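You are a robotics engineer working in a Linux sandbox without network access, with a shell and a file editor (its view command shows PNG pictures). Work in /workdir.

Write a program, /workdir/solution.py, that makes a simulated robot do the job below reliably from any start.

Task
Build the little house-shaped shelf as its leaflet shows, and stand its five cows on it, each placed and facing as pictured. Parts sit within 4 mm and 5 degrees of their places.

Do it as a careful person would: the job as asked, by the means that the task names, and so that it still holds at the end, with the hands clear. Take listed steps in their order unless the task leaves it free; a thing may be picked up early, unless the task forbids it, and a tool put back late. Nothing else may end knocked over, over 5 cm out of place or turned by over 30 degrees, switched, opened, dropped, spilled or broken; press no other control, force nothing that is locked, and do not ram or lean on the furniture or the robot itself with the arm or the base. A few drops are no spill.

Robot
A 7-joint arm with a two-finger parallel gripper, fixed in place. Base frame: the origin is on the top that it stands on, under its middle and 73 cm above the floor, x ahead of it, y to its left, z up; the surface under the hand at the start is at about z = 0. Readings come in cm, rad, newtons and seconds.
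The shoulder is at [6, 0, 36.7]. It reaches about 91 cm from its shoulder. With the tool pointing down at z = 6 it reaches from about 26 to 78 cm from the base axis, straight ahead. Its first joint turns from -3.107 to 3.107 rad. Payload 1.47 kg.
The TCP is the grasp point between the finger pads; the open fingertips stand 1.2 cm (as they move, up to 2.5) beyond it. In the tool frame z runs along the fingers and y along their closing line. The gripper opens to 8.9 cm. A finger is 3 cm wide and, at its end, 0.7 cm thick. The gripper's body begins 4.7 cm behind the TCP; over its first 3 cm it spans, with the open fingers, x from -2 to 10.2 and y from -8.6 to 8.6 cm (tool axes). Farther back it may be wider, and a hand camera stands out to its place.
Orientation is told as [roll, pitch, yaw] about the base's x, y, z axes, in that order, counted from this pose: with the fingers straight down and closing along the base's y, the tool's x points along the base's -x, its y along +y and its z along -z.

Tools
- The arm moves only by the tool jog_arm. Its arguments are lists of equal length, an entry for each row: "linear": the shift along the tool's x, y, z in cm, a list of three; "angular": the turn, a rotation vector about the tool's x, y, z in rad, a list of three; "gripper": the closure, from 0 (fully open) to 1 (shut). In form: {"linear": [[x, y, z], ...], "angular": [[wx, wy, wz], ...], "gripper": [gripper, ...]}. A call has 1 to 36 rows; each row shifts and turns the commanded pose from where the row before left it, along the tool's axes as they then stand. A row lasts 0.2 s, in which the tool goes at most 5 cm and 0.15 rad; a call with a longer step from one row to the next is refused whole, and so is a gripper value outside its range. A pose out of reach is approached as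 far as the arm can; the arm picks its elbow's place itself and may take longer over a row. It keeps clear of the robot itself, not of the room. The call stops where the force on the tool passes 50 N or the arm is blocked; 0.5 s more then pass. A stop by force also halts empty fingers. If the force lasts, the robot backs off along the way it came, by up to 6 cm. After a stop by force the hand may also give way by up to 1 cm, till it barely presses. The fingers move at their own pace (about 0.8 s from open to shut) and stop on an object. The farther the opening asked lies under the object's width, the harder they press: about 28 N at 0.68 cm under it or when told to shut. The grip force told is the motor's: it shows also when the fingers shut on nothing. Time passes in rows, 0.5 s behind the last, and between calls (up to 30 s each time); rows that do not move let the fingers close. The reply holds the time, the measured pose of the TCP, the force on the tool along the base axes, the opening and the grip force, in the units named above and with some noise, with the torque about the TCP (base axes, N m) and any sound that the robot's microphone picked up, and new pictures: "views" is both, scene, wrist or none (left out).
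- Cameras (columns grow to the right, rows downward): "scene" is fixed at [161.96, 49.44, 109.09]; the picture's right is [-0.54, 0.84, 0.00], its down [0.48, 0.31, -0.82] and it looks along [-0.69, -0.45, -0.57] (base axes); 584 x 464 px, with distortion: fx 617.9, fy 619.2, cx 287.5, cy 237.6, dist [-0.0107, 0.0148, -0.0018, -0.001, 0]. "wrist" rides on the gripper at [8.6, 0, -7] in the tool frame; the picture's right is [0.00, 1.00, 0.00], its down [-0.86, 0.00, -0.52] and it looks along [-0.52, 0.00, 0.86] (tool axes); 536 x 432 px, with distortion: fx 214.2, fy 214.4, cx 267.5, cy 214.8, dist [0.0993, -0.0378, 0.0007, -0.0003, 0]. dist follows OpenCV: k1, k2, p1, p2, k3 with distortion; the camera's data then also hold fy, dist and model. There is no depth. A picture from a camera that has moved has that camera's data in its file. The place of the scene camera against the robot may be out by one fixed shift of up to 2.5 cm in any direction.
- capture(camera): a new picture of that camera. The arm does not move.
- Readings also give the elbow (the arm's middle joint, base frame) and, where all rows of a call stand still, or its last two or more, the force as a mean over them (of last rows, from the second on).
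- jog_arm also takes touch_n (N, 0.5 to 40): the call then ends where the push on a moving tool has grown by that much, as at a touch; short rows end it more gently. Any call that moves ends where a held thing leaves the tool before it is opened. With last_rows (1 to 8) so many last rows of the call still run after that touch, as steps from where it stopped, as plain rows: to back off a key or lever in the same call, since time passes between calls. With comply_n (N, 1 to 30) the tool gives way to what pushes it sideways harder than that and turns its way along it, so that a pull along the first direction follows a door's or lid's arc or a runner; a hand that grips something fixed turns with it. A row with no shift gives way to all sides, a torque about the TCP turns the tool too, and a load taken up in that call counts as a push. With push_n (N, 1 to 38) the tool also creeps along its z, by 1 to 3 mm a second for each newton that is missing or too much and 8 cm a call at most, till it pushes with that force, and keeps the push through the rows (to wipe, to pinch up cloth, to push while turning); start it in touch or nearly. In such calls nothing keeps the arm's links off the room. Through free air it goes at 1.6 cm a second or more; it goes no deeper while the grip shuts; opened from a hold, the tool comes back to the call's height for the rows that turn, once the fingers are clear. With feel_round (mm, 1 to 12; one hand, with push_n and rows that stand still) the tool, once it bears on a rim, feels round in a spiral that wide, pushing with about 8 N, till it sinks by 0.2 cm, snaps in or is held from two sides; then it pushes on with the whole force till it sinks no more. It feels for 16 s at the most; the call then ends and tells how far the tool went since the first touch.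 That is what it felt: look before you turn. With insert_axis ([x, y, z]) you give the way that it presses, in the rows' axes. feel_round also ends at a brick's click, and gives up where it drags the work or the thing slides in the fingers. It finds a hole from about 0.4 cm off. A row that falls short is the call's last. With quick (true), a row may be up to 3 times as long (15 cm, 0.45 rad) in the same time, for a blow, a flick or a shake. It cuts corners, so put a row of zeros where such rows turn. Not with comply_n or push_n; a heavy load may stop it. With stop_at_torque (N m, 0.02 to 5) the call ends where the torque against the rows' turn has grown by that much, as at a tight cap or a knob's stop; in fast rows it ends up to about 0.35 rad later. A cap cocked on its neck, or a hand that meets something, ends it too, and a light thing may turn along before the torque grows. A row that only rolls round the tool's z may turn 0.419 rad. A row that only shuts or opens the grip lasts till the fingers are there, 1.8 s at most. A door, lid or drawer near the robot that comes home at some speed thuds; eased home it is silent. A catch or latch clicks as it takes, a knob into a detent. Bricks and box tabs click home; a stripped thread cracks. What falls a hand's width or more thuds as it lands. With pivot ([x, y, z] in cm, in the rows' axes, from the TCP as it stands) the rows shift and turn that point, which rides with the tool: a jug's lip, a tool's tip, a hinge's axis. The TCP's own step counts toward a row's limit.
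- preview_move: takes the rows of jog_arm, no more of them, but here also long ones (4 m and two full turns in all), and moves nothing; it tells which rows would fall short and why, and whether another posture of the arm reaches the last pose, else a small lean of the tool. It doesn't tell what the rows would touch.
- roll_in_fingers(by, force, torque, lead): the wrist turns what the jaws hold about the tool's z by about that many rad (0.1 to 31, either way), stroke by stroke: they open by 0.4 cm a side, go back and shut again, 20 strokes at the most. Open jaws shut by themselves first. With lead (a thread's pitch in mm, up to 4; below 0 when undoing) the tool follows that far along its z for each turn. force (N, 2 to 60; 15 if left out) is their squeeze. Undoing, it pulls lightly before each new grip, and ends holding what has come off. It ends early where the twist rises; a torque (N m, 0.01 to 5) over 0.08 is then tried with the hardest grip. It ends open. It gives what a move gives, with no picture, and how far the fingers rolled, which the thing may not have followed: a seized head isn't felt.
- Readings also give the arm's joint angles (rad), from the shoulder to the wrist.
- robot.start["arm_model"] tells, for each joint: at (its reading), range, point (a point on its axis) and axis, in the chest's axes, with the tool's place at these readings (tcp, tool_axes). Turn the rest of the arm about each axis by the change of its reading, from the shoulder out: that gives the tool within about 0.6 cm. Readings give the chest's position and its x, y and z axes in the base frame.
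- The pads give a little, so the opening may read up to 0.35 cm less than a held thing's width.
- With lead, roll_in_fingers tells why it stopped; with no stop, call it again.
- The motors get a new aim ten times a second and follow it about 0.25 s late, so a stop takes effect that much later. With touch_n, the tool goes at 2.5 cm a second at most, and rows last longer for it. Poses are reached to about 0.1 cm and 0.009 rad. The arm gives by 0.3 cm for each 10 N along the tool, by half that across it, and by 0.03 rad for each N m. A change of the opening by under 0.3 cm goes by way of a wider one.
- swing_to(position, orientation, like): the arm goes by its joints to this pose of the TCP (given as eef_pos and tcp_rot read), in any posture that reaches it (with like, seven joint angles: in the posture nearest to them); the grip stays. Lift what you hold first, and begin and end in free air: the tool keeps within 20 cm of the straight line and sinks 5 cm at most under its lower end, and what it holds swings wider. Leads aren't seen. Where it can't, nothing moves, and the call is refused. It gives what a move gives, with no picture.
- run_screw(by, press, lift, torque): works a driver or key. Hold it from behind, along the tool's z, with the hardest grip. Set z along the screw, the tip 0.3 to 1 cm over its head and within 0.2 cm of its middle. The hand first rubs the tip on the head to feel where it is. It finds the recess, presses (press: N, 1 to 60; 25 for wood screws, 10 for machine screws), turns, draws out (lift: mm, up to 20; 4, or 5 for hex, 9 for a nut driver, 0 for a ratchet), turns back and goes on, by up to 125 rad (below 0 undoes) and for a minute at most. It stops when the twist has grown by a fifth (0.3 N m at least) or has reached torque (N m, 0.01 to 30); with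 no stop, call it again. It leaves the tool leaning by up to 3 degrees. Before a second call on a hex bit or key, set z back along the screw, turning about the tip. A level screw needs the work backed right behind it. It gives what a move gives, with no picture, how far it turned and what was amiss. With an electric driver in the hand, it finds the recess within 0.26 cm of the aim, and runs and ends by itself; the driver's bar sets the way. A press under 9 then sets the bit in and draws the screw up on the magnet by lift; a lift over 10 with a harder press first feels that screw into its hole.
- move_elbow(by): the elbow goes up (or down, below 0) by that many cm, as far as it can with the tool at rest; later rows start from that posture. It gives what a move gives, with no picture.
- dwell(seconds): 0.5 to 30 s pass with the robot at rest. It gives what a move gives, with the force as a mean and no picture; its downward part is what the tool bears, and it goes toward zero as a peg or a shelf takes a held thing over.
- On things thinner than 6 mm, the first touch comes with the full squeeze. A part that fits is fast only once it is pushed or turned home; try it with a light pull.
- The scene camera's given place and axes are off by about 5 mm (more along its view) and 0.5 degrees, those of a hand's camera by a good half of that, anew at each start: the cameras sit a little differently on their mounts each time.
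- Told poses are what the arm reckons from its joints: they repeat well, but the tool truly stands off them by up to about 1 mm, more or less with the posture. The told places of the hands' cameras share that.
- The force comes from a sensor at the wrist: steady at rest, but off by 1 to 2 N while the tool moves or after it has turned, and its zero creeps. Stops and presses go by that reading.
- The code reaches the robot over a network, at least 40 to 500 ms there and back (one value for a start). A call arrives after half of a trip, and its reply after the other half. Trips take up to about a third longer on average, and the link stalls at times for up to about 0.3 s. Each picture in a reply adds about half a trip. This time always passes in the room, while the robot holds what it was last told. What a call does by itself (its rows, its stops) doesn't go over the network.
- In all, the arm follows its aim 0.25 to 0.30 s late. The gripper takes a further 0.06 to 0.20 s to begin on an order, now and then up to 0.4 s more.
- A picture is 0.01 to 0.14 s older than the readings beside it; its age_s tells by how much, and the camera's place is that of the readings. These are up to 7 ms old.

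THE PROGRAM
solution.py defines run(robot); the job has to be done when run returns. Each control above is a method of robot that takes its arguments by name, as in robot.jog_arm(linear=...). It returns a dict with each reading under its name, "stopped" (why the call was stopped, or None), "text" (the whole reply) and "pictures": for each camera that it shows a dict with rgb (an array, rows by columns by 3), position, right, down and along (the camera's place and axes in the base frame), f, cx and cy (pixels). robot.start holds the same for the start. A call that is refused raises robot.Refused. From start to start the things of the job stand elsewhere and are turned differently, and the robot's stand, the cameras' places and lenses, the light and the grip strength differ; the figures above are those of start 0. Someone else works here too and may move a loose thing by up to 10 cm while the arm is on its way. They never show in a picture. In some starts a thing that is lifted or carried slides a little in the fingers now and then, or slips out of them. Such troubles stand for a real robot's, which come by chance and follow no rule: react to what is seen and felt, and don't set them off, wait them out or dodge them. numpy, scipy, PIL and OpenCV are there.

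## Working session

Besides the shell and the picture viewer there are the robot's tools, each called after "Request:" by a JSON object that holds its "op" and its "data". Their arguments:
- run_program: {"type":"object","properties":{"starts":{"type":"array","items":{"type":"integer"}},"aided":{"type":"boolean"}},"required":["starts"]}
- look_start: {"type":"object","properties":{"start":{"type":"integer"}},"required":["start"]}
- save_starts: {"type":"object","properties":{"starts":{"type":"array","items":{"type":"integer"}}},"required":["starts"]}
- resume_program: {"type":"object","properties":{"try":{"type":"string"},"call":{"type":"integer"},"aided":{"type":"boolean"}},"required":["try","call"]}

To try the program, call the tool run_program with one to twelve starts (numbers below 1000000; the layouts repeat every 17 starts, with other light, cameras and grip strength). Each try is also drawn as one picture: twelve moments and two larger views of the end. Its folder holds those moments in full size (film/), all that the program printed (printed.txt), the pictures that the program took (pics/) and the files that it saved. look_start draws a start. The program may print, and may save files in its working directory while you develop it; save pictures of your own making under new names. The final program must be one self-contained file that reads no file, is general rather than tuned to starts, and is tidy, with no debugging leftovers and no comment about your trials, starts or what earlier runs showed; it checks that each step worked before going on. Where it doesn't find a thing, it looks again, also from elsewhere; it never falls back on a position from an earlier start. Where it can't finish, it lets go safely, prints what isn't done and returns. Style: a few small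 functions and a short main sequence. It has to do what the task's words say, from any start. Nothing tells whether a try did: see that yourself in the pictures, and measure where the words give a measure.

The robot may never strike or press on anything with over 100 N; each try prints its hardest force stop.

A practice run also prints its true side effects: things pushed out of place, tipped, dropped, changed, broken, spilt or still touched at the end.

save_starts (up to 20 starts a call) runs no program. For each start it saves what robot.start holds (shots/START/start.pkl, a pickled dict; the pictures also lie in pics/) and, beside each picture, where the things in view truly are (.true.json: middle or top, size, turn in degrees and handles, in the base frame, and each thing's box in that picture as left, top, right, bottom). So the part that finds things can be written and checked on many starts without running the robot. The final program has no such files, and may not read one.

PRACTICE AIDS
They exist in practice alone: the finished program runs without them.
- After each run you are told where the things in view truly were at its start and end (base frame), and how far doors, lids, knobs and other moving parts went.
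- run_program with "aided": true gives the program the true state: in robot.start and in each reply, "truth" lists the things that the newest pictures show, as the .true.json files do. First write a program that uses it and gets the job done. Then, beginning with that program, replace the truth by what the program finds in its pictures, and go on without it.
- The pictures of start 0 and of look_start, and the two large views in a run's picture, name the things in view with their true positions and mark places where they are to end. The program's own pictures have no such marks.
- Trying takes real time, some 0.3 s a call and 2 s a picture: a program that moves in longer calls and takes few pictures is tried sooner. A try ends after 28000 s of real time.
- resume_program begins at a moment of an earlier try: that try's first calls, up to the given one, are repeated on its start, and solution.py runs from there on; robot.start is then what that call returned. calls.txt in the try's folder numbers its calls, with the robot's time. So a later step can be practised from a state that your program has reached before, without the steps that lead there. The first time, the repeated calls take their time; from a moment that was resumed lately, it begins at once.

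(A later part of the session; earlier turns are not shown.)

```bash
cd /workdir; cat src/d_bench.py src/d_plan.py
```

```text
# ---------------------------------------------------------------- the work table

CELL = 0.2
SURE = 0.45
SLAT_FOOT, SLAT_TIP = pose(-8), pose(8)


class Part:
    """A thing on the table. Once it is mounted, home is its pose on the plinth."""

    def __init__(self, kind):
        self.kind, self.place, self.home, self.astray = kind, None, None, False

    @property
    def points(self):
        return apply(self.place, self.kind.skin)


def cells(points):
    return tuple(np.moveaxis(np.clip(np.int32(points[..., :2] / CELL + 600), 0, 1199), -1, 0))


def height_map(points, margin):
    """How high some points stand over each cell of the table, widened by the margin and raised by a bit less."""
    heights = np.zeros((1200, 1200), np.float32)
    np.maximum.at(heights, cells(points), np.float32(points[:, 2] + margin - 0.45))
    return cv2.dilate(heights, cv2.getStructuringElement(cv2.MORPH_ELLIPSE, (2 * round(margin / CELL) + 1,) * 2))


def above(heights, place, body):
    """Whether all points of a body at that place stay above the height map."""
    return all((points[:, 2] > heights[cells(points)]).all() for points in (apply(place, body[::stride]) for stride in (37, 1)))


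def way_out(tool, height):
    """The shift that raises the tool by that height without moving it across its pads."""
    way = (0, 0, 1) - tool[2, 1] * tool[:3, 1]
    return pose(*way * height / max(way[2], 0.3))


def outward(point):
    """The direction, in degrees, from the shoulder to a point."""
    return np.degrees(np.arctan2(point[1], point[0] - 6))


class Bench:
    """Keeps track of where the parts are, and moves the hand among them."""

    def __init__(self, robot):
        self.arm, self.mount = Arm(robot), np.zeros(6)
        self.parts = [Part(kind) for kind in (PLINTH, LEAFLET, ROOF, TOP, SHELF, SIDE, SIDE, SLAT, SLAT, SLAT,
                                              YELLOW, PINK, BROWN, WHITE, BLACK)]
        self.plinth, self.leaflet = self.parts[:2]
        self.fixtures, self.racks, self.bare = skin(ROBOT_STAND, 0.4), [], None
        self.held, self.grasp, self.in_hand, self.escape = None, None, None, pose()

    def others(self, *left_out):
        return [part for part in self.parts if part.place is not None and part not in (self.held, *left_out)]

    def house(self):
        return [part for part in self.parts if part.home is not None]

    def loose(self):
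        return [part for part in self.others(self.plinth, self.leaflet) if part.home is None]

    def undone(self):
        return [step for step in STEPS if not any(part.home is step.homes[0] for part in self.parts)]

    def move(self, part, place):
        """Notes a part's new place. Boards that look alike from both faces count as face up."""
        part.place = place @ OVER if part.kind in (SLAT, SHELF, TOP) and place[2, 2] < 0 else place
        for member in self.house() if part is self.plinth else ():
            member.place = place @ member.home

    def is_home(self, part, tolerance):
        """Counts the part as mounted if it is that close to where a step wants it. A slat is judged by its foot."""
        spot = SLAT_FOOT if part.kind is SLAT else pose()
        for step in self.undone():
            if step.kind is part.kind and any(near(self.plinth.place @ home @ spot, part.place @ spot, tolerance, 4.2) for home in step.homes):
                part.place, part.home, part.astray = self.plinth.place @ step.homes[0], step.homes[0], False
        return part.home is not None

    def heights(self, margin, left_out=()):
        return height_map(np.vstack([self.fixtures] + [part.points for part in self.others(*left_out)]), margin)

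    def can_reach(self, tools, openings, heights):
        """Which poses of the tool are clear of everything and in reach, also from a little above."""
        tools, openings = np.array(tools), np.broadcast_to(openings, len(tools))
        good = np.array([tool[2, 2] < 0.2 and above(heights, tool, hand) and above(heights, way_out(tool, 4) @ tool, hand[::3])
                         for tool, hand in zip(tools, map(hand_skin, openings))], bool)
        if good.any():
            postures, reached = self.arm.solve(tools[good])
            clear = [above(heights, wrist, FOREARM) for wrist in self.arm.wrists(postures)]
            good[good] = reached & clear & self.arm.solve(up(4, tools[good]), postures)[1]
        return good

    def travel_over(self, goal, opening=None):
        """Goes up and across to above the goal, no higher than the things in between demand. A held part may pivot."""
        arm, heights, self.escape = self.arm, np.maximum(self.heights(2.2), 20 if self.plinth.astray else 1.5), pose()
        body = np.vstack([hand_skin(arm.opening), hand_skin(opening or arm.opening)])[::3]
        if self.held:
            body = np.vstack([body] + [apply(pose(pitch=pivot) @ self.in_hand, self.held.kind.skin[::9]) for pivot in (0, 20, -20)])
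        lifts = np.array([pose(z=z) for z in range(40)])
        rise, fall = arm.solve(lifts @ arm.aim, arm.joints)[0], arm.solve(lifts @ goal, arm.solve([goal])[0][0])[0]
        for level in range(0, 56, 2):
            i, j = np.int32(np.clip([level - arm.aim[2, 3], level - goal[2, 3]], 0, 39))
            postures = np.linspace(rise[i], fall[j], 60)
            path = arm.forward(postures)[0]
            if all(above(heights, tool, body) and above(heights, wrist, FOREARM) for tool, wrist in zip(path, arm.wrists(postures))):
                arm.go(path[0] if i else arm.aim, 2.5)
                if opening:
                    arm.open(opening)
                return arm.swing(rise[i], fall[j])
        raise Setback("there is no free way for the hand")

    def travel(self, goal, opening=None):
        self.travel_over(goal, opening)
        self.arm.go(goal, 2.5)

    def view(self):
        arm = self.arm
        arm.rows([arm.aim], views="wrist")
        view = View(arm.reply["pictures"]["wrist"], self.mount)
        view.robot = view.silhouette(hand_solids(arm.opening)[:8], arm.tool, 4) | view.silhouette(ROBOT_STAND[:1], pose(), 2)
        view.robot[355:] = True
        return view

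    def look_from(self, tools):
        """A picture from the first of these poses of the tool that the hand gets to."""
        for tool in compress(tools, self.can_reach(tools, self.arm.opening, self.heights(2.8))):
            with suppress(Setback):
                self.travel(tool)
                return self.view()
        raise Setback("there is no place to look from")

    def look_at(self, point, distance, bearing, leans):
        """A picture of a point from about that far. The hand leans toward the bearing, and the camera is on its other side."""
        return self.look_from([pose(*point, bearing + turn, lean) @ pose(z=distance + back) @ DOWN
                               for back, turn, lean in product((0, 6, 14, 25), (0, 25, -25, 60, -60, 120, -120), leans)])

    def look_at_house(self, point, distance, *slants):
        """Pictures of a point in the house. A slant tells how far the hand is turned from the front, and how far it leans that way."""
        front = np.degrees(np.arctan2(*-self.plinth.place[1::-1, 1]))
        return [self.look_at(apply(self.plinth.place, [point])[0], distance, front + side, (lean, lean - 10, lean + 10)) for side, lean in slants]

    def overview(self, middle):
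        """Pictures of the whole table around a point, from high above."""
        return [self.look_from([pose(6, yaw=outward(middle) + turn) @ pose(reach, 0, 41, 180, 26) @ DOWN for reach in (42, 36)])
                for turn in (-50, -20, 10, 40)]

    def sights(self, views, *parts):
        """Pairs each view with how far it sees past the other parts. It sees nothing where they look alike."""
        result = []
        for view in views:
            limit = np.float32(~view.robot) * FAR
            for other in set(self.parts) - set(parts):
                if other.place is not None:
                    depths = view.depths(other.kind, self.arm.tool @ self.in_hand if other is self.held else other.place)
                    alike = other.kind.colours == parts[0].kind.colours or other.kind.is_cow and parts[0].kind.is_cow
                    limit = np.minimum(limit, depths * (depths == FAR) if alike else depths)
            result.append((view, limit))
        return result

    def quarry(self, part, views):
        """A part's shape and the sights to fit it to. The plinth and the green boards on it are seen as one."""
        frame = [member for member in self.house() if part is self.plinth and member.kind.colours == PLINTH.colours]
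        solids = PLINTH.solids + [apply(member.home, solid) for member in frame for solid in member.kind.solids]
        kind = Kind("house", PLINTH.colours, solids, PLINTH.rests, cuts=PLINTH.cuts[min(len(frame), 2):]) if frame else part.kind
        return kind, self.sights(views, part, *frame)

    def find(self, part, views, middle, radius, fallen=False):
        """Searches the views for a part, notes its place and tells whether it is there. A fallen part may lie on other things."""
        kind, sights = self.quarry(part, views)
        match, known = best(search(kind, sights, middle, radius, fallen)), [part.place] * (part.place is not None)
        if fallen:
            guesses = [*free_guesses(kind, sights, middle, radius), *known] + [match.place] * (match.place is not None)
            other = best(refine(kind, guess, sights, FREE) for guess in guesses)
            match = other if merit(other) > merit(match) + 0.08 else match
        found = match.quality > SURE
        if known and not fallen:
            unmoved = refine(kind, part.place, sights)
            if merit(unmoved) > min(merit(match) - 0.05, SURE if kind.is_cow else 0.7) or not found:
                match, found = unmoved, unmoved.quality > 0.6 * SURE
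        if found and match.in_view > 0.3:
            self.move(part, match.place)
            part.astray = False
            return True
        return False

    def check(self, part, views):
        """Fits a part that should lie close to its noted place."""
        return refine(part.kind, part.place, self.sights(views, part))

    def inspect(self, part, views):
        """Fits a part that should sit in the house. A slat may lean in its slot."""
        sights = self.sights(views, part)
        if part.kind is not SLAT:
            return refine(part.kind, part.place, sights, SEATED)
        foot = part.place @ SLAT_FOOT
        return best(refine(SLAT, foot @ pose(pitch=lean) @ SLAT_TIP, sights, (0.2, 0.05, 0.02, 0.005, 0.05, 0.02), foot) for lean in (0, 2, -2))

    def follow_plinth(self, views):
        """The house slides easily, so each picture of it updates its place. Tells whether that worked."""
        plinth, (kind, sights) = self.plinth, self.quarry(self.plinth, views)
        match = refine(kind, plinth.place, sights, (0.1, 0.1, 0.001, 0.001, 0.001, 0.01), spans=(4, 2, 2))
        if match.quality < 0.85 and match.in_view > 0.15:
            other = best(refine(kind, plinth.place @ pose(x, y), sights) for x, y in product((-0.7, 0, 0.7), (-0.7, 0, 0.7, 1.4)))
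            match = other if other.quality > max(SURE, match.quality + 0.12) and other.in_view > 0.15 else match
        if match.quality > SURE:
            self.move(plinth, match.place)
        followed = match.quality > SURE or match.in_view < 0.15
        plinth.astray = not followed and match.quality < 0.6 * SURE
        return followed

    def notice_changes(self, view):
        """Follows the loose parts near the hand that the view shows to have moved."""
        for part in self.loose():
            if near(part.place, self.arm.tool, 25, 181):
                match = self.check(part, [view])
                if match.quality < SURE / 2 and match.in_view > 0.5:
                    self.find(part, [view], part.place[:3, 3], 12)

    def seek(self, part, middle, views=()):
        """Looks for a part from three sides of a point, and moves on to what looks most like it till it is found."""
        tried, seen = [], []
        while middle is not None and len(tried) < 5:
            close = [self.look_at(middle, 16, outward(middle) + side, (-8, 5, 20, 35)) for side in (70, 180, -70)]
            if self.find(part, [*close, *views], middle, 10, part is not self.plinth):
                return
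            tried.append(middle)
            seen += close + (self.overview(tried[0]) if len(tried) == 2 else [])
            hint = best(match for match in search(*self.quarry(part, seen), tried[0], 25 * min(len(tried), 3), True)
                        if norm(match.place[:3, 3] - tried, axis=1).min() > 5 and norm(match.place[:3, 3]) < 95).place
            middle = None if hint is None else hint[:3, 3]
        raise Setback(f"the {part.kind.name} is nowhere to be seen")

    def take_stock(self):
        """Checks the house from the front, and finds the parts that have gone astray. Returns the slats that lean."""
        views, leaning = self.look_at_house((0, 0, 9), 18, (160, -35), (200, -25)), []
        if not self.follow_plinth(views) and not self.find(self.plinth, views, self.plinth.place[:3, 3], 20):
            self.seek(self.plinth, self.plinth.place[:3, 3], views)
        for part in self.house():
            match = self.inspect(part, views)
            if match.in_view > 0.4 and not (match.quality > SURE / 2 and near(match.place, part.place, 0.6, 10)):
                part.home, part.astray = None, True
            elif part.kind is SLAT and not near(match.place @ SLAT_TIP, part.place @ SLAT_TIP, 0.35, 5):
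                leaning.append(part)
        for part in self.loose():
            if part.astray:
                self.seek(part, part.place[:3, 3], views)
                self.is_home(part, 0.3)
        return leaning


def kit_middle(robot):
    """Where the fixed camera shows the green parts."""
    scene = View(robot.start["pictures"]["scene"], np.zeros(6))
    ground = np.array(box(range(-85, 86), range(-85, 86), [1]))
    green = ground[(sample(scene.coloured(PLINTH.colours), scene.project(ground)) > 0.9) & (norm(ground, axis=1) < 85)]
    return np.median(green, axis=0) if len(green) > 50 else np.array(robot.start["eef_pos"])


def bare_table(bench, views):
    """Points of the table, between the robot and the kit's outermost parts, where no foreign thing lies."""
    frame = bench.leaflet.place
    kit = apply(inv(frame), np.vstack([part.points for part in bench.loose()]))
    front = min(kit[:, 0].min(), inv(frame)[0, 3])
    points = apply(frame, box(np.arange(front, kit[:, 0].max()), np.arange(kit[:, 1].min(), kit[:, 1].max()), [0]))
    foreign = Kind("foreign thing", {"roof": 1, "blue": 1, "black": 1, "green": 1}, [], [])
    return points[colour_share(foreign, points, bench.sights(views, Part(foreign))) < 0.5, :2]


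def survey(bench):
    """Finds the plinth, calibrates the hand camera on it, and finds everything else."""
    arm, plinth, leaflet, middle = bench.arm, bench.plinth, bench.leaflet, kit_middle(bench.arm.robot)
    arm.go(up(41 - arm.aim[2, 3], arm.aim), 3)
    views = bench.overview(middle)
    leaflet.place = best(search(*bench.quarry(leaflet, views), middle, 50)).place
    if leaflet.place is None:
        raise Setback("the leaflet is nowhere to be seen")
    bench.fixtures = np.vstack([bench.fixtures, apply(leaflet.place, skin(WALL, 0.5))])
    sights = bench.sights(views, plinth)
    if (guess := best(search(PLINTH, sights, middle, 50))).quality > SURE / 3:
        refine(PLINTH, guess.place, sights, calibrate=True)
    if not bench.find(plinth, views, middle, 50):
        bench.seek(plinth, middle)
    for side, distance, lean in ((80, 18, 35), (160, 14, 0), (230, 14, 30), (310, 18, 5)):
        views.append(bench.look_at(plinth.place[:3, 3], distance, outward(middle) + side, (lean, 15)))
    sights = bench.sights(views, plinth)
    plinth.place = refine(PLINTH, plinth.place, sights, calibrate=True).place
    plinth.place = best(refine(PLINTH, plinth.place @ pose(yaw=yaw), sights) for yaw in (0, 180)).place
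    for part in [part for part in bench.parts[2:] if not bench.find(part, views, plinth.place[:3, 3], 60)]:
        bench.seek(part, plinth.place[:3, 3])
    bench.racks = [(part.kind, part.place) for part in bench.parts if part.kind in (SIDE, SLAT)]
    bench.bare = cKDTree(bare_table(bench, views[:4]))


# ---------------------------------------------------------------- planning

PLAY_AT_PICKING, PLAY_AT_RELEASE = 1.2, 0.5
ROOMY, TIGHT = 1.2, 0.4

# Where the hand has too little room, a cow is let go tilted on two hooves. It turns a little as it rights itself.
COW_TILTS = [pose(0, -0.5 * sign, -1.92, -1.8 * sign, roll=13 * sign) @ pose(0, 0.56 * sign, 1.92) for sign in (0, 1, -1)]

Approach = namedtuple("Approach", "grasp risk blockers")
Move = namedtuple("Move", "action part grasp goal")


def gap(some, others):
    """How far apart two sets of points are, seen from above."""
    return cKDTree(some[::5, :2]).query(others[::5, :2], distance_upper_bound=5)[0].min()


def room_in_house(bench, tool, width):
    """How far the opened hand, at this pose in the plinth's frame, stays from what is built so far."""
    house = np.vstack([PLINTH.skin] + [apply(member.home, member.kind.skin) for member in bench.house()])
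    return room(tool, width + PLAY_AT_RELEASE, house)


def ways_to_mount(bench, step):
    """For each grasp with which the hand fits into the house as it now stands, the home to take the part to."""
    ways = [(grasp, home) for grasp, home in product(step.kind.firm, step.homes[0] @ COW_TILTS if step.kind.is_cow else step.homes)
            if room_in_house(bench, home @ grasp.tool, grasp.width) > step.fit.room]
    heights = bench.heights(1, [bench.plinth, *bench.house()])
    for shift in (pose(), pose(*step.fit.lead_in)):
        tools = [bench.plinth.place @ shift @ home @ grasp.tool for grasp, home in ways]
        ways = list(compress(ways, bench.can_reach(tools, 6, heights)))
    return dict(reversed(ways))


def takes(bench, options, places, heights, play=PLAY_AT_PICKING):
    """For each of these grasps and each place of a part, whether the hand gets there with its camera high enough to see."""
    tools = np.reshape([place @ grasp.tool for grasp, place in product(options, places)], (-1, 4, 4))
    good = bench.can_reach(tools, np.repeat([grasp.width + play for grasp in options], len(places)), heights) & (tools[:, 2, 0] > -0.45)
    return good.reshape(len(options), len(places))


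def parking_places(bench, part, rests=None):
    """Free places on the battens and on the table where a part can be put down, the best first."""
    places = [place @ pose(yaw=yaw) for (kind, place), yaw in product(bench.racks, (0, 180))
              if kind is part.kind and all(gap(apply(place, kind.skin), other.points) > 0.8 for other in bench.others(part))]
    taken = [other.points for other in bench.others(part)] + [apply(place, kind.skin) for kind, place in bench.racks]
    taken = cKDTree(np.vstack([bench.fixtures, *taken])[::3, :2])
    spots = np.array([spot for spot in bench.bare.data[::7] if 26 < norm(spot) < 74])
    spots = spots[np.argsort(0.05 * norm(spots - part.place[:2, 3], axis=1) - np.minimum(taken.query(spots)[0], 12))]
    spots = np.delete(spots, cKDTree(spots).query_pairs(2, output_type="ndarray")[:, 1], axis=0)

    def is_free(place):
        points = apply(place, part.kind.skin[::20])[:, :2]
        return bench.bare.query(points)[0].max() < 1.5 and taken.query(points, distance_upper_bound=3)[0].min() > 2.2

    for rest in rests or part.kind.rests:
        if apply(rest, part.kind.skin)[:, 2].min() < 0.5:
            places += islice(filter(is_free, (pose(*spot, 0, yaw) @ rest for spot, yaw in product(spots[:60], range(0, 360, 30)))), 200)
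    return places


def parking_move(bench, part, options, places):
    """A move that takes the part, with one of the grasps, to the first of the places that the hand gets to; or None."""
    for margin in (ROOMY, TIGHT):
        heights = bench.heights(margin, [part])
        for grasp in options:
            for place in compress(places, takes(bench, [grasp], places, heights, PLAY_AT_RELEASE)[0]):
                return Move(put_aside, part, grasp, place)
    return None


def tipping_move(bench, part, options):
    """A move that sets the part on open table, as near to lying as one of the grasps allows; or None."""
    for share in (0.2, 0.4, 0.6, 1):
        turns = [Rotation.align_vectors([rest[2, :3]], [part.place[2, :3]])[0].as_rotvec() for rest in part.kind.rests]
        tipped = [rest @ screw([0, 0, 0, *share * turn]) for rest, turn in zip(part.kind.rests, turns)]
        rests = [up(-apply(rest, part.kind.skin)[:, 2].min(), rest) for rest in tipped]
        if move := parking_move(bench, part, options, parking_places(bench, part, rests)):
            return move
    return None


def approaches(bench, part):
    """For each grasp that only loose parts could hinder: the grasp, its risk, and the parts in its way."""
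    loose = [other for other in bench.loose() if other is not part and near(part.place, other.place, 35, 181)]
    maps = {other: height_map(other.points, TIGHT) for other in loose}
    on_top = [other for other in loose if other.place[2, 3] > part.place[2, 3] and gap(part.points, other.points) < 0.05]
    roomy = bench.heights(ROOMY, [part])
    for grasp in compress(part.kind.grasps, takes(bench, part.kind.grasps, [part.place], bench.heights(TIGHT, bench.loose()))):
        tool, hand = part.place @ grasp.tool, hand_skin(grasp.width + PLAY_AT_PICKING)
        blockers = [other for other in loose if other in on_top or not above(maps[other], tool, hand)]
        yield Approach(grasp, grasp.doubt + 0.4 * (not above(roomy, tool, hand)) + len(blockers), blockers)


def clear_away(bench, part, hand, failed, depth=2):
    """A move that helps to get a part out of the way of the hand, given as points; or None."""
    hand = hand[hand[:, 2] < part.points[:, 2].max() + 2]
    places = [place for place in parking_places(bench, part) if gap(hand, apply(place, part.kind.probes)) > 4]
    for grasp, _, blockers in sorted(approaches(bench, part), key=lambda way: way.risk + 0.5 * failed.count(way.grasp))[:12]:
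        move = parking_move(bench, part, [grasp], places)
        if move and blockers:
            move = depth and clear_away(bench, blockers[0], np.vstack([hand, hand_at(part, grasp)]), failed, depth - 1)
        if move:
            return move
    return None


def dragging_move(bench, part):
    """A move that draws a lying part, under the shut fingertips, toward open table and into easy reach; or None."""
    heights, tops = bench.heights(TIGHT, [part]), height_map(part.points, 0.45)
    others = np.vstack([bench.fixtures] + [other.points for other in bench.others(part)])
    others = cKDTree(others[::3, :2])

    def trouble(shift):
        points = apply(shift @ part.place, part.kind.probes)[:, :2]
        return (np.maximum(0, 3 - others.query(points)[0]) ** 2 + 0.2 * np.maximum(0, abs(norm(points, axis=1) - 50) - 15)).mean()

    shifts = sorted((pose(*apply(pose(yaw=yaw), [(length, 0, 0)])[0]) for yaw, length in product(range(0, 360, 20), (4, 8))), key=trouble)
    spots = [(*spot[:2], tops[cells(spot)]) for spot in apply(part.place, box((0, 3, -3, 6, -6), (0, 1.5, -1.5), [0]))]
    for shift, spot in product(shifts[:6], [spot for spot in spots if 0 < spot[2] < 6]):
        tools = [pose(*spot, outward(spot) + 180 + side) @ grasp.tool
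                 for lean, side in product((0, 30, 50), (0, 45, -45, 90, -90)) for grasp in grasps(0, [(0, 0.1)], [lean])]
        for tool in compress(tools, bench.can_reach(tools, 0, heights) & bench.can_reach(shift @ tools, 0, heights)):
            return Move(drag, part, Grasp(inv(part.place) @ tool, 0, 0), shift @ part.place)
    return None


def hand_at(part, grasp):
    return apply(part.place @ grasp.tool, hand_skin(grasp.width))


def correcting_move(bench, step, part, failed):
    """A move that takes a part again which is nearly in its place, or partly pushed in; or None."""
    local = inv(bench.plinth.place) @ part.place
    for home in step.homes:
        *across, along = (local - home)[:3, 3] @ step.fit.axes[:3, :3]
        if norm(across) < 1.5 and abs(along) < step.fit.depth + 0.5 and near(home, local, 9, 20):
            options = [grasp for grasp in (part.kind.grasps if part.kind.is_cow else part.kind.firm)
                       if failed.count(grasp) < 2 and grasp.doubt < 0.3
                       and all(room_in_house(bench, place @ grasp.tool, grasp.width) > 0.15 for place in (local, home))]
            for grasp in compress(options, takes(bench, options, [part.place], bench.heights(1, [part, bench.plinth, *bench.house()]))):
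                return Move(correct, part, grasp, home)
    return None


def plan(bench, step, failed):
    """The next move toward a step. What lies loose on the plinth is seen to first."""
    parts = [part for part in bench.loose() if part.kind is step.kind]
    for part in bench.loose():
        if gap(part.points, bench.plinth.points) < 0.2:
            if part in parts:
                return correcting_move(bench, step, part, failed) or fetching_move(bench, step, [part], failed)
            if move := clear_away(bench, part, bench.plinth.points, failed):
                return move
    return fetching_move(bench, step, parts, failed)


def fetching_move(bench, step, parts, failed):
    """A move with which one of the parts goes home, or to where it is easier to take, or one in its way is put aside."""
    ways = ways_to_mount(bench, step)

    @cache
    def handy_places(part, stops):
        """Where to put the part down, so that it gets home with so many stops on the way."""
        places, heights, onward = parking_places(bench, part), bench.heights(ROOMY, [part]), list(ways)
        if stops > 1:
            onward = takes(bench, part.kind.grasps, handy_places(part, 1)[:30], heights, PLAY_AT_RELEASE).any(axis=1)
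            onward = list(compress(part.kind.grasps, onward))
        return list(compress(places, takes(bench, [grasp for grasp in onward if failed.count(grasp) < 2], places, heights).any(axis=0)))

    options = [(risk + 0.9 * stops + 0.5 * failed.count(grasp) + 1e-4 * step.kind.grasps.index(grasp), part, grasp, blockers, stops)
               for part in parts for grasp, risk, blockers in approaches(bench, part) for stops in ((0,) if grasp in ways else (1, 2))]
    for _, part, grasp, blockers, stops in sorted(options, key=lambda option: option[0]):
        move = parking_move(bench, part, [grasp], handy_places(part, stops)) if stops else Move(mount, part, grasp, ways[grasp])
        if move and blockers:
            move = clear_away(bench, blockers[0], hand_at(part, grasp), failed)
        if move:
            return move
    for part in parts if ways else ():
        free = [way.grasp for way in sorted(approaches(bench, part), key=lambda way: way.risk + 0.5 * failed.count(way.grasp)) if not way.blockers]
        if move := tipping_move(bench, part, free[:10]) or dragging_move(bench, part):
            return move
    raise Setback(f"the hand cannot get at the {step.kind.name}")
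```

```bash
cd /workdir; cat src/e_skill.py
```

```text
# ---------------------------------------------------------------- handling

def approach(bench, part, grasp, opening):
    """Goes to just over the part and makes sure that it is still there. Returns the shift from the grasp up to there."""
    planned, tool = part.place, part.place @ grasp.tool
    under = part.points[norm(part.points[:, :2] - tool[:2, 3], axis=1) < 6]
    hover = way_out(tool, under[:, 2].max() + 1.5 - hand_at(part, grasp)[:, 2].min())
    bench.travel(hover @ tool, opening)
    view = bench.view()
    bench.notice_changes(view)
    part.astray = not bench.find(part, [view], planned[:3, 3], 12) or not near(planned, part.place, 1, 10)
    if part.astray:
        raise Mishap(f"the {part.kind.name} is not where it was")
    return hover


def grip(bench, part, grasp, hover):
    """Comes in from the side of the shift hover and shuts the fingers on the part."""
    arm, tool = bench.arm, part.place @ grasp.tool
    arm.go(hover @ tool)
    part.astray, bench.escape = True, hover
    if arm.line(tool, 0.4, touch_n=6) and not near(arm.tool, tool, 0.3, 2):
        raise Setback(f"the fingers met something beside the {part.kind.name}")
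    arm.open(0)
    if abs(arm.opening - grasp.width) > 0.5 + grasp.doubt:
        raise Setback(f"the {part.kind.name} is not properly between the fingers")
    if not part.kind.is_cow:
        part.place = bench.check(part, [bench.view()]).place
    bench.held, bench.grasp, bench.in_hand, arm.held_width = part, grasp, inv(arm.tool) @ part.place, arm.opening


def pick(bench, part, grasp):
    grip(bench, part, grasp, approach(bench, part, grasp, grasp.width + PLAY_AT_PICKING))
    bench.arm.go(up(3, bench.arm.aim), 0.6)


def refit_hold(bench, view, sideways):
    """Two fits of the held part: nearly as it last sat, and as it may have slid between the pads."""
    kind, place, pads = bench.held.kind, bench.arm.tool @ bench.in_hand, bench.arm.tool @ pose(z=1.4)
    sights = bench.sights([view], bench.held)

    def fit(slip, give, pivot, spans):
        return refine(kind, pads @ slip @ inv(pads) @ place, sights, (give, sideways, give, sideways / 8, pivot, sideways / 8), pads, spans)

    still = fit(pose(), 0.01, 0.03 if kind in (SIDE, SLAT) else 0.0005, (3, 2, 2))
    slid = fit(pose(), 0.1, 0.03, (6, 4, 2, 2))
    for x, z in ((0, 0), (0.6, 0.6), (-0.6, 0.6)):
        if slid.quality < 0.82:
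            slid = best([slid] + [fit(pose(x, 0, z, pitch=pitch), 0.3, 0.1, (6, 4, 2, 2)) for pitch in range(-25, 26, 5)])
    return still, slid


def straighten(bench, slat):
    """Nearly shuts the fingers around the tip of a leaning slat, so that it stands up again."""
    for tool in (bench.plinth.place @ pose(*slat.home[:2, 3], 17.3 + fingertip(1), turn) @ DOWN for turn in (0, 180)):
        if bench.can_reach([tool], 3.2, bench.heights(1, bench.house()))[0] and all(
                room(tool, 3.2, member.points) > 0.2 for member in bench.house()):
            bench.travel(up(2, tool), 3.2)
            bench.arm.line(tool, 0.3, touch_n=5)
            for width in (2.4, 1.6, 0.9, 1.6, 3.2):
                bench.arm.open(width)
            return bench.arm.go(up(3, tool))


def let_go(bench, away):
    """Opens the fingers a little and takes them off the part by the given shift."""
    arm, part = bench.arm, bench.held
    part.place, bench.held = arm.tool @ bench.in_hand, None
    arm.open(max(bench.grasp.width, arm.held_width or 0) + PLAY_AT_RELEASE)
    arm.go(away @ arm.aim, 0.5)


def park(bench, place):
    """Puts the held part down."""
    arm, part, tool = bench.arm, bench.held, place @ bench.grasp.tool
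    bench.travel(up(4, tool))
    arm.line(tool, 0.25, touch_n=5)
    let_go(bench, way_out(tool, 5))
    part.place = place
    part.astray = not bench.find(part, [bench.view()], place[:3, 3], 8) or not near(place, part.place, 1.5, 20)


def way_off(bench, fit):
    """The shift that takes the opened fingers off a mounted part."""
    return pose(*bench.plinth.place[:3, :3] @ SLOT.lead_in) if fit is SLOT else pose(z=4.5)


class Fitting:
    """Takes the held part to its home on the plinth."""

    def __init__(self, bench, step, home):
        self.bench, self.arm, self.part, self.grasp = bench, bench.arm, bench.held, bench.grasp
        self.fit, self.home, self.rest = step.fit, home, step.homes[0] if step.kind.is_cow else home
        lead = apply(inv(self.fit.axes) @ home, self.part.kind.skin)[:, 2]
        self.tip = np.r_[self.part.kind.skin[lead < lead.min() + 0.05].mean(axis=0), 1]

    @property
    def axes(self):
        """The fit's axes, at the place where the part's tip is to end."""
        return self.bench.plinth.place @ pose(*(self.home @ self.tip)[:3]) @ self.fit.axes

    @property
    def position(self):
        """Where the part's tip is in those axes."""
        return (inv(self.axes) @ self.arm.tool @ self.bench.in_hand @ self.tip)[:3]

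    def shift(self, way):
        return pose(*self.axes[:3, :3] @ way)

    def tool_for(self, position):
        return self.shift(position) @ self.bench.plinth.place @ self.home @ inv(self.bench.in_hand)

    def look(self):
        """Follows the house. Tells whether that worked, and the part still sits in the fingers as it did."""
        bench, view = self.bench, self.bench.view()
        if not self.part.kind.is_cow:
            still, slid = refit_hold(bench, view, 0.015)
            if slid.quality > still.quality + 0.15:
                return False
            bench.in_hand = inv(self.arm.tool) @ still.place
        return bench.follow_plinth([view])

    def measure(self):
        """Measures how a board sits in the fingers. This is done in front of the house, where it stands out from the table."""
        bench = self.bench
        stations = [pose(*bench.plinth.place[:3, :3] @ (x, y, 0)) @ self.tool_for((0, 0, self.fit.depth + 2))
                    for y, x in product((-10, -6, 0), (0, 5, -5))]
        bench.travel_over(stations[self.arm.solve(stations)[1].argmax()])
        view = bench.view()
        still, slid = refit_hold(bench, view, 0.08)
        match = slid if slid.quality > still.quality + 0.08 else still
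        if match.quality < SURE / 2:
            raise Setback(f"the {self.part.kind.name} has shifted too far in the fingers")
        bench.in_hand = inv(self.arm.tool) @ match.place
        bench.follow_plinth([view])
        if room_in_house(bench, self.home @ inv(bench.in_hand), self.grasp.width) < self.fit.room - 0.25:
            raise Mishap(f"as the {self.part.kind.name} now sits in the fingers, the hand does not fit into the house")

    def carry(self):
        """Takes the part to just before its opening."""
        bench, is_cow = self.bench, self.part.kind.is_cow
        for last in (False, False, True):
            if not is_cow:
                self.measure()
            bench.travel_over(self.tool_for(self.fit.lead_in))
            steady = self.look()
            if bench.plinth.astray:
                raise Mishap("the plinth is not where it was")
            if steady or last:
                goal = self.tool_for(self.fit.lead_in)
                self.arm.go(up(max(0, self.arm.aim[2, 3] - goal[2, 3]), goal))
                self.arm.go(goal)
                bench.escape = self.shift((0, 0, self.fit.depth + 1))
                self.arm.go(self.tool_for((0, 0, self.fit.depth + 1)), touch_n=10)
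                if is_cow or self.look() or last:
                    return

    def steer(self, position):
        """Brings the tip to a position, making up for what the arm falls short."""
        self.arm.go(self.tool_for(position), 0.3)
        for _ in range(3):
            if norm((position - self.position)[:2]) > 0.025:
                self.arm.go(self.shift(0.6 * (position - self.position)) @ self.arm.aim)

    def push(self, height, pace, force=4):
        """Goes straight in, down to that height or a touch."""
        self.arm.line(self.shift((0, 0, min(0, height - self.position[2]))) @ self.arm.aim, pace, touch_n=force)

    def is_caught(self):
        return self.position[2] < self.fit.caught + 0.35

    def slip(self, way):
        """Notes that the part sits otherwise in the fingers, by a shift in the fit's axes."""
        self.bench.in_hand = inv(self.arm.tool) @ self.shift(way) @ self.arm.tool @ self.bench.in_hand

    def enter(self):
        """Pushes the part some way in. Tells whether it went without meeting a rim, turning or taking the house along.

        A touch on the rim tells how far a slat's foot is from the camera, which a picture tells badly.
        """
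        house = self.bench.plinth.place
        self.push(self.fit.caught, 0.06)
        if self.is_caught():
            return self.part.kind in (SIDE, SLAT) or self.look() and near(house, self.bench.plinth.place, 0.28, 1.5)
        miss, ray = self.fit.depth - self.position[2], self.position - apply(inv(self.axes) @ self.arm.tool, [HAND_CAMERA])[0]
        if self.part.kind is SLAT:
            self.slip(ray / ray[2] * (miss - np.clip(miss, -0.1, 0.04)))
        return False

    def withdraw(self):
        """Draws the part clear of the house, and tells whether it still sits in the fingers as it did."""
        for _ in range(3):
            self.arm.go(self.shift((0, 0, self.fit.depth + 0.8 - self.position[2])) @ self.arm.aim, 0.3)
            steady = self.look()
            if self.position[2] > self.fit.depth + 0.4:
                return steady
        let_go(self.bench, pose(z=4))
        raise Setback(f"the {self.part.kind.name} is stuck")

    def engage(self):
        """Tries spot after spot till the part goes in. Dragging it over the rim would take the plinth along."""
        for n in range(self.fit.tries):
            spot = self.fit.aim + pose(yaw=137.5 * n)[:2, 0] * self.fit.stride * max(0, n - 1) ** 0.5
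            self.steer(np.r_[spot, self.fit.depth + (0.25 if n else 0.4)])
            if self.enter():
                return
            if not self.withdraw():
                self.carry()
        raise Setback(f"the {self.part.kind.name} does not go in")

    def slide(self):
        """Slides the shelf half in on the floor of its grooves, which holds the side boards upright.

        Then one finger of the loosened grip pushes it home, so that it cannot bind.
        """
        self.arm.line(up(-0.3, self.arm.aim), 0.03, touch_n=4)
        self.arm.go(up(-0.08, self.arm.aim))
        self.push(2.2, 0.1, 10)
        self.arm.open(self.grasp.width + PLAY_AT_RELEASE)
        self.slip((0, 0, PLAY_AT_RELEASE / 2))
        self.bench.follow_plinth([self.bench.view()])
        self.push(0, 0.1)

    def verify(self, tolerance):
        """Measures where the part has come to rest. If it is off, the next move sets it right."""
        bench, part = self.bench, self.part
        views = bench.look_at_house(self.home[:3, 3], 14, (160, 0), (200, -30)) if part.kind.is_cow or part.kind is SLAT else [bench.view()]
        bench.follow_plinth(views)
        left = (inv(self.axes) @ part.place @ self.tip)[2] if self.fit is GROOVES else 0
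        part.place = self.shift((0, 0, left)) @ bench.plinth.place @ self.rest
        match = bench.inspect(part, views)
        if match.quality < SURE * 0.6:
            raise Mishap(f"the {part.kind.name} did not stay where it was put")
        part.place, part.astray = match.place, False
        bench.is_home(part, tolerance)

    def finish(self, tolerance):
        """Takes the part the rest of the way, lets go and looks at how it sits."""
        if not self.is_caught():
            self.engage()
        if self.fit is GROOVES:
            self.slide()
        else:
            self.push(-0.1, 0.1)
        self.bench.escape = way_off(self.bench, self.fit)
        let_go(self.bench, self.bench.escape)
        self.verify(tolerance)


def mount(bench, step, move):
    pick(bench, move.part, move.grasp)
    fitting = Fitting(bench, step, move.goal)
    fitting.carry()
    fitting.finish(0.27)


def correct(bench, step, move):
    """Takes a part again that is nearly in its place, and sets it right."""
    hover = way_off(bench, step.fit)
    bench.travel(hover @ move.part.place @ move.grasp.tool, move.grasp.width + 1.5 * PLAY_AT_RELEASE)
    grip(bench, move.part, move.grasp, hover)
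    fitting = Fitting(bench, step, move.goal)
    if step.fit is not GROOVES:
        bench.arm.go(up(0.3, bench.arm.aim))
        fitting.steer((0, 0, fitting.position[2]))
    fitting.finish(0.35)


def put_aside(bench, _, move):
    pick(bench, move.part, move.grasp)
    park(bench, move.goal)


def drag(bench, _, move):
    """Presses the shut fingertips lightly on a part and draws it along the table."""
    arm, part, hover = bench.arm, move.part, approach(bench, move.part, move.grasp, 6)
    arm.open(0)
    part.astray, bench.escape = True, hover
    if not arm.line(up(-1.6, part.place @ move.grasp.tool), 0.1, touch_n=4):
        raise Setback(f"the fingers missed the {part.kind.name}")
    arm.go(up(-0.15, arm.aim))
    arm.line(pose(*(move.goal - part.place)[:2, 3]) @ arm.aim, 0.2, touch_n=12)
    arm.go(hover @ arm.aim, 0.5)


# ---------------------------------------------------------------- the job

def free_hand(bench):
    """After a setback: puts down what the fingers still hold, or else opens them, and backs off."""
    arm, part = bench.arm, bench.held
    holding = part is not None and arm.opening > 0.3
    arm.open(0 if holding else arm.opening + PLAY_AT_RELEASE * (arm.closure == 1))
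    arm.line(bench.escape @ arm.aim, 0.4)
    bench.escape = pose()
    if holding and arm.opening > 0.3:
        arm.held_width = arm.opening
        move = parking_move(bench, part, [bench.grasp], parking_places(bench, part)) or tipping_move(bench, part, [bench.grasp])
        park(bench, move.goal if move else part.place)
    elif part:
        part.place, bench.held = pose(*(arm.tool @ bench.in_hand)[:2, 3]) @ part.kind.rests[0], None


def build(bench):
    """Works on the first step that is not done, till a last look finds them all done or one of them resists."""
    failed, shaken, attempts = [], False, []
    while attempts.count(len(bench.undone())) < 12:
        move = None
        attempts.append(len(bench.undone()))
        try:
            if shaken:
                free_hand(bench)
            if shaken or len(bench.undone()) < 4 or any(part.astray for part in bench.parts):
                for slat in bench.take_stock():
                    straighten(bench, slat)
            if not bench.undone():
                return
            shaken, move = False, plan(bench, bench.undone()[0], failed)
            move.action(bench, bench.undone()[0], move)
        except (Setback, bench.arm.robot.Refused) as trouble:
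            print("Setback:", trouble)
            failed += [move.grasp] if move and not isinstance(trouble, Mishap) else []
            shaken = True
    free_hand(bench)


def run(robot):
    bench = Bench(robot)
    try:
        survey(bench)
        build(bench)
    except (Setback, robot.Refused) as trouble:
        print("Setback:", trouble)
    for step in bench.undone():
        print(f"Not done: the {step.kind.name} is not in its place.")
```

```bash
cd /workdir; cat dev/hook.py; cat dev/ov.py; cat dev/rg.sh dev/sb.sh; cat dev/pk.py; ls dev
```

```text
# ================= dev hook
import builtins, pickle, traceback, time
LOG=open('log.txt','w'); np.set_printoptions(suppress=True,linewidth=200)
def print(*a): builtins.print(*a,file=LOG,flush=True)
def fm(v,n=2): return '('+' '.join('%.*f'%(n,x) for x in v)+')'
def show(A,B): return fm((A-B)[:3,3])+fm(np.degrees(Rotation.from_matrix((A@inv(B))[:3,:3]).as_rotvec()),1)
class Spy:
    def __init__(s,r): s.r=r; s.start=r.start; s.Refused=r.Refused; s.n=0; s.b=None; s.said={}
    def __getattr__(s,name):
        def f(**k):
            r=getattr(s.r,name)(**k); s.n+=1; b=s.b
            if 'eef_pos' in r:
                F=np.array(r['wrist_force'])@(b.plinth.place[:3,:3] if b.plinth.place is not None else np.eye(3))
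                print('    #%d'%s.n,name[:3],len(k.get('linear',())),' '.join(f'{a[:5]}={v}' for a,v in k.items() if a not in('linear','angular','gripper','position','orientation','like','insert_axis')),'t%.0f'%r['clock'],fm(r['eef_pos']),'F'+fm(F,1),'w',r['width'],r['grasp_force'],'q'+fm(r['joint angles'],1),(r['stopped'] or '').split(': the force on the tool changed')[0],[l for l in r['text'].split('\n') if l[:5] not in('clock','eef_p','tcp_r','wrist','mean ','momen','width','grasp','joint','elbow','chest','stopp','')] or '')
            if r.get('pictures'):
                pickle.dump((r,[(p.place,p.home) for p in b.parts],b.mount,b.parts.index(b.held) if b.held else None,b.in_hand,[(p.kind.name) for p in b.parts]),open('r%03d.pkl'%s.n,'wb'))
                tr=r.get('truth') or []; P=[t for t in tr if t['name']=='green plinth']
                for t in tr if P and b.plinth.place is not None else []:
                    c=(np.array(t['centre'])-P[0]['centre'])@b.plinth.place[:3,:3]+(0,0,1.1)
                    if abs(c[0])<11 and abs(c[1])<5:
                        m=(fm(c,1) if t is not P[0] else fm(t['centre'],1),(t['yaw']-P[0]['yaw']+45)%90-45,t['tilt']); key=(t['name'],round(c[0]/4))
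                        if s.said.get(key)!=m: print('      TRUE',t['name'],*m); s.said[key]=m
            return r
        return f
def wrap(o,name,after):
    f=o[name] if isinstance(o,dict) else getattr(o,name)
    def g(*a,**k):
        r=f(*a,**k)
        try: after(r,*a,**k)
        except Exception as e: print('HOOKERR',name,e)
        return r
    o.__setitem__(name,g) if isinstance(o,dict) else setattr(o,name,g)
wrap(Bench,'__init__',lambda r,b,robot:setattr(robot,'b',b))
wrap(globals(),'survey',lambda r,b:print('SURVEY',b.mount.round(4),[(p.kind.name[:5],fm(p.place[:3,3],1)) for p in b.parts]))
wrap(Bench,'check',lambda m,b,p,v:(m.quality<.45<m.in_view or p is b.cur) and print('  check#%d'%b.arm.robot.n,p.kind.name[:6],'q%.2f v%.2f c%.2f'%m[1:],show(inv(b.plinth.place)@m.place,inv(b.plinth.place)@p.place)))
wrap(Bench,'inspect',lambda m,b,p,v:print('  %s#%d'%('verify' if p.home is None else 'stock',b.arm.robot.n),p.kind.name[:5],b.parts.index(p),'q%.2f v%.2f'%m[1:3],show(inv(b.plinth.place)@m.place,inv(b.plinth.place)@p.place)))
_find=Bench.find
def find_(b,p,v,mid,r,fallen=False):
    old=p.place; ok=_find(b,p,v,mid,r,fallen)
    if b.bare is None and ok: return ok
    m=p.place is not None and refine(b.quarry(p,v)[0],p.place,b.quarry(p,v)[1],SEATED,spans=(2,))
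    print('  find#%d'%b.arm.robot.n,p.kind.name[:6],ok,'FALLEN'*fallen,m and 'q%.2f v%.2f'%m[1:3],m and (show(p.place,old) if old is not None and not fallen else fm(p.place[:3,3],1)+fm(Rotation.from_matrix(p.place[:3,:3]).as_euler('ZYX',degrees=True),0)),[(t['centre'],t['yaw'],t['tilt']) for t in b.arm.reply.get('truth',[]) if p.kind.name in t['name'] and (fallen or not ok)] or '')
    return ok
Bench.find=find_
_fp=Bench.follow_plinth
def fp_(b,views):
    old=b.plinth.place
    try: return _fp(b,views)
    finally:
        k,S=b.quarry(b.plinth,views); m=refine(k,b.plinth.place,S,[.001]*6,spans=(2,))
        if m.quality<.6 or not near(b.plinth.place,old,.12,.6): print('  house#%d'%b.arm.robot.n,'q%.2f v%.2f'%m[1:3],show(inv(old)@b.plinth.place,pose()))
Bench.follow_plinth=fp_
wrap(globals(),'refit_hold',lambda r,b,v,p:(r[0].quality<.8 or not near(r[0].place,r[1].place,.15,1)) and print('  hold#%d'%b.arm.robot.n,'q%.2f/%.2f v%.2f'%(r[0].quality,*r[1][1:3]),show(inv(b.plinth.place)@r[1].place,inv(b.plinth.place)@b.arm.tool@b.in_hand)))
wrap(globals(),'straighten',lambda r,b,s:print('PLAN#%d straighten'%b.arm.robot.n))
wrap(globals(),'plan',lambda m,b,s,f:(setattr(b,'cur',m.part),print('PLAN#%d'%b.arm.robot.n,s.kind.name,':',b.parts.index(m.part),'g%d'%m.part.kind.grasps.index(m.grasp) if m.grasp.width else 'DRAG','home' if m.action is mount else 'CORRECT' if m.action is correct else 'park'+fm(m.goal[:3,3],0))))
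wrap(Fitting,'push',lambda r,f,h,*a:print('  push#%d to %.2f at'%(f.arm.robot.n,h),fm(f.position,3),'TOUCH'*bool(f.arm.reply['stopped'])))
Bench.cur=None; SPY=[]
_run=run
def run(robot):
    SPY[:]=[Spy(robot)]
    try: _run(SPY[0])
    except Exception: print(traceback.format_exc()); builtins.print(traceback.format_exc()[-300:])
# usage: ov.py out.png dir:n dir:n ...   overlay of the believed outlines
import sys,pickle,glob
exec(''.join(open(f).read() for f in sorted(glob.glob('src/[a-e]_*.py'))))
def state(d,n):
    r,pl,mount,held,inh,names=pickle.load(open(f'{d}/r{int(n):03d}.pkl','rb'))[:6]
    class R: start=pickle.load(open('shots/0/start.pkl','rb'))
    b=Bench(R); b.mount[:]=mount
    if 'eef_pos' in r: b.arm.reply=r; b.arm.aim=b.arm.tool
    for p,(pl_,h) in zip(b.parts,pl): p.place,p.home=pl_,h
    if held is not None: b.held,b.in_hand=b.parts[held],inh
    return b,r
def draw(b,r,S=1.5,lines=True):
    cam='wrist' if 'wrist' in r['pictures'] else 'scene'
    v=View(r['pictures'][cam],b.mount*(cam=='wrist')); im=cv2.resize(r['pictures'][cam]['rgb'][...,::-1],None,fx=S,fy=S,interpolation=cv2.INTER_CUBIC)
    im=np.uint8(255*(im/255)**.75)
    for p in b.parts if lines else []:
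        if p.place is None or p.kind is LEAFLET: continue
        pl=b.arm.tool@b.in_hand if p is b.held else p.place
        try: pts,_=v.outline(p.kind.solids,pl)
        except Exception: continue
        for u in (v.project(apply(pl,pts))+.5)*S-.5:
            if abs(u).max()<3000: cv2.circle(im,tuple(np.int32(np.round(u))),1,(0,0,255) if p is b.held else (0,255,255),-1)
    return im
if __name__=='__main__':
    ims=[]
    for a in sys.argv[2:]:
        d,ns=a.split(':')
        for n in ns.split(','):
            b,r=state('runs/'+d.replace('s','_start'),n.strip('-')); im=draw(b,r,1.2,'-' not in n)[:450]; cv2.putText(im,d+':'+n,(5,20),0,.6,(255,255,255),2); ims.append(im)
    ims=[cv2.resize(i,(643,450)) for i in ims]; c=2 if len(ims)<5 else 3
    while len(ims)%c: ims.append(ims[0]*0)
    cv2.imwrite(sys.argv[1],np.vstack([np.hstack(ims[i:i+c]) for i in range(0,len(ims),c)]))
# rg.sh 015s0 from to : log between call numbers
awk -v a=$2 -v b=$3 '/^    #/{n=substr($1,2)+0} n>=a&&n<=b' runs/$(echo $1 | sed s/s/_start/)/log.txt | awk -v all=${4:-0} 'all||!/^    #/ || /stopped|\[/' | sed -e 's/; the commanded pose is now the measured one//; s/q([^)]*)//; s/views=wrist/V/; s/stopped in row/st/' -e 's/grooved side board/side/;s/pointed back slat/slat/;s/little //;s/sliding shelf board/shelf/;s/^ *//; s/\([ (-]\)0\.\([0-9]\)/\1.\2/g' | cut -c1-170
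# setbacks with the plan before each
for d in "$@"; do echo -n "${d#runs/}: "; grep -e '^PLAN' -e '^Setback' -e Error $d/log.txt | grep -B1 --no-group-separator -e '^Setback' -e Error -e straighten -e DRAG -e CORRECT| sed -e 's/^PLAN//; s/ board//g; s/ cow//g; s/^Setback: \(the \)\?/!/; s/ : /:/; s/park(.*/P/; s/ home//' | cut -c1-42 | uniq -c | sed 's/^ *1 //; s/^ *\([0-9]*\) /\1x /' | tr '\n' '|' | cut -c1-${W:-600}; echo; done
# pokes per fitting
import sys,re
for d in sys.argv[1:]:
    out=[]; cur=None
    for l in open(d+'/log.txt'):
        if l.startswith('PLAN'):
            cur=[l.split()[1][:4],[]] if 'home' in l and 'cow' not in l else None
            if cur: out.append(cur)
        m=re.match(r'  push#\d+ to (\S+) at \((\S+) (\S+) (\S+)\) (TOUCH)?',l)
        if m and cur: cur[1].append([float(x) for x in m.groups()[:4]]+[bool(m[5])])
    f=lambda x:('%.2f'%x).replace('0.','.')
    print(d[5:],' | '.join('%s %d(%s %s)%s'%(n,len(P),f(P[-1][1]),f(P[-1][2]),f(p[-1][3])) for n,p in out for P in [[q for q in p if q[0]==p[0][0]]] if P))
base.py
c0.npy
col.py
col2.py
col3.py
cowfit.py
cowfit2.py
cw.py
dp.py
ds.py
e1.py
e2.py
e3.py
e4.py
e5.py
e6.py
ed.py
edg.py
hook.py
kin.py
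lab.py
lay.py
layouts.pkl
leaf.py
leaf2.py
leaf3.py
lg.sh
maps.py
meas.py
meas2.py
ov.py
p.py
pk.py
rg.sh
sb.sh
sl.sh
t1.py
t2.py
tb.py
tc.py
tf.py
tg.py
th.py
th2.py
th3.py
th4.py
tight.py
tp.py
tp.sh
tq.py
ts.py
tv.py
tw.py
vis.py
why.py
why2.py
zl.py
zoom.py
```

```bash
cd /workdir; python dev/pk.py runs/018_* | cut -c1-260 | head -90
```

```text
018_start18 side 5(-.16 -.04)-.02 | side 6(.23 -.06).02 | shel 1(-.03 -.01).02 | slat 1(-.01 .02)-.11 | slat 2(-.02 .05)-.09 | slat 3(.03 -.02)-.14
018_start24 side 2(.01 .04).04 | side 1(.01 -.03).03 | shel 1(.01 .05)-.04 | slat 2(-.03 .04).00 | slat 2(-.02 .01).00 | slat 1(-.02 .12).06 | top 1(.00 .01)-.01 | roof 1(.01 .02)-.04
018_start26 side 2(-.08 -.04).01 | side 4(.14 .04).09 | shel 1(-.01 .05)-.15 | slat 1(.01 -.07)-.09 | slat 2(.02 .09)-.04 | slat 1(.01 .08)-.01 | top 1(.00 -.03)-.03 | roof 1(.12 -.05)-.10
018_start27 side 1(.18 -.01).09 | side 14(.33 -.07).03 | shel 2(-.02 .04)-.16 | slat 1(.04 .04).02 | slat 1(-.01 .03).07 | slat 2(-.01 -.02)-.01 | top 1(-.04 .02).02 | roof 1(-.05 -.04)-.06
018_start28 side 1(-.03 .02).03 | side 4(.15 .07).38 | shel 4(.08 .18)-.07
018_start29 side 1(.12 .01)-.01 | side 1(.02 -.00).02 | shel 1(-.08 .04).02 | slat 1(.03 -.02)-.02 | slat 2(.01 -.04)-.12 | slat 2(.03 -.01)-.14 | top 1(.08 -.02)-.04
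018_start30 side 1(.06 -.09).11 | side 2(.05 -.03).04 | shel 1(.04 .02)-.01
018_start31 side 1(-.13 -.03)-.04 | side 2(.14 .02).04 | shel 2(-.00 -.00)-.03 | slat 2(-.07 .03)-.07 | slat 1(-.01 -.06)-.04 | slat 1(.01 -.05)-.10 | top 1(-.03 -.00)-.11 | roof 1(-.05 .03)-.05
018_start32 side 1(.06 -.05).10 | side 1(.00 -.03).09 | shel 1(.05 .01)-.07 | slat 1(-.03 .00).07 | slat 1(.00 -.01)-.04 | slat 1(.00 -.08)-.04 | top 1(.06 -.04)-.04 | roof 1(-.00 .06)-.07
018_start34 side 2(-.03 -.01).06 | side 4(.10 .04).04 | shel 1(.04 .10)-.01 | slat 1(.02 -.02)-.06 | slat 1(-.03 .02)-.06 | slat 1(-.03 .01)-.03 | top 1(.08 .01).01 | roof 1(.03 -.06)-.04
```

```bash
cd /workdir; grep -n -e '^PLAN' runs/018_start27/log.txt | head -5; awk '/^PLAN/{n++} n==2' runs/018_start27/log.txt | grep -v '^    #' | cut -c1-130 | head -50; cat dev/th4.py
```

```text
26:PLAN#23 side board : 5 g2 home
68:PLAN#53 side board : 6 g16 park(61 -19 2)
93:PLAN#72 side board : 6 g6 home
264:PLAN#186 black cow : 14 g4 home
299:PLAN#212 pink cow : 11 DRAG park(64 -42 2)
PLAN#53 side board : 6 g16 park(61 -19 2)
      TRUE grooved side board (-8.8 -0.6 9.4) 0.0 0
  check#60 side b q1.00 v1.00 c0.51 (0.15 0.03 0.01)(0.0 0.0 -0.1)
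  find#60 side b True  q1.00 v1.00 (-0.16 -0.02 0.01)(-0.0 -0.0 -0.1) 
  check#64 side b q0.98 v0.60 c0.57 (-0.01 0.00 0.01)(-0.0 -0.0 -0.0)
  find#72 side b True  q0.95 v1.00 (0.02 -0.01 -0.00)(-0.0 -0.0 0.0) 
# station fits vs truth
import sys,time; A=sys.argv[1:]; __name__='x'
exec(open('dev/ov.py').read())
f2=lambda v,n=2:' '.join(('%.*f'%(n,x)).replace('0.','.') for x in v)
R=[]
for d in A:
    prev=None
    for f in sorted(glob.glob(d+'/r[0-9]*.pkl'),key=lambda f:int(f.split('/r')[-1][:-4]))[8:]:
        h=pickle.load(open(f,'rb'))[3]; n=f.split('/r')[-1][:-4]
        if h is not None and h!=prev and h<10:
            b,r=state(d,n); b.arm.rows=lambda *a,**k:None; v=b.view(); p=b.held
            st,fr=refit_hold(b,v,.08); T=[t for t in r['truth'] if p.kind.name in t['name'] and norm(t['centre']-st.place[:3,3])<8]
            if T:
                t=T[0]; e=lambda m:(lambda P:np.r_[norm((P.min(0)+P.max(0))[:2]/2-t['centre'][:2])*0+norm(m.place[:2,3]-t['centre'][:2]),m.place[2,3]+5.6*(p.kind is ROOF)-t['centre'][2],np.degrees(np.arccos(min(1,abs(m.place[2,:3]).max())))-t['tilt']])(apply(m.place,p.kind.skin))
                R.append((p.kind.name,d[5:]+':'+n,st.quality,fr.quality,e(st),e(fr)))
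        prev=h
pickle.dump(R,open('/tmp/h%s.pkl'%A[0][5:8],'wb'))
```

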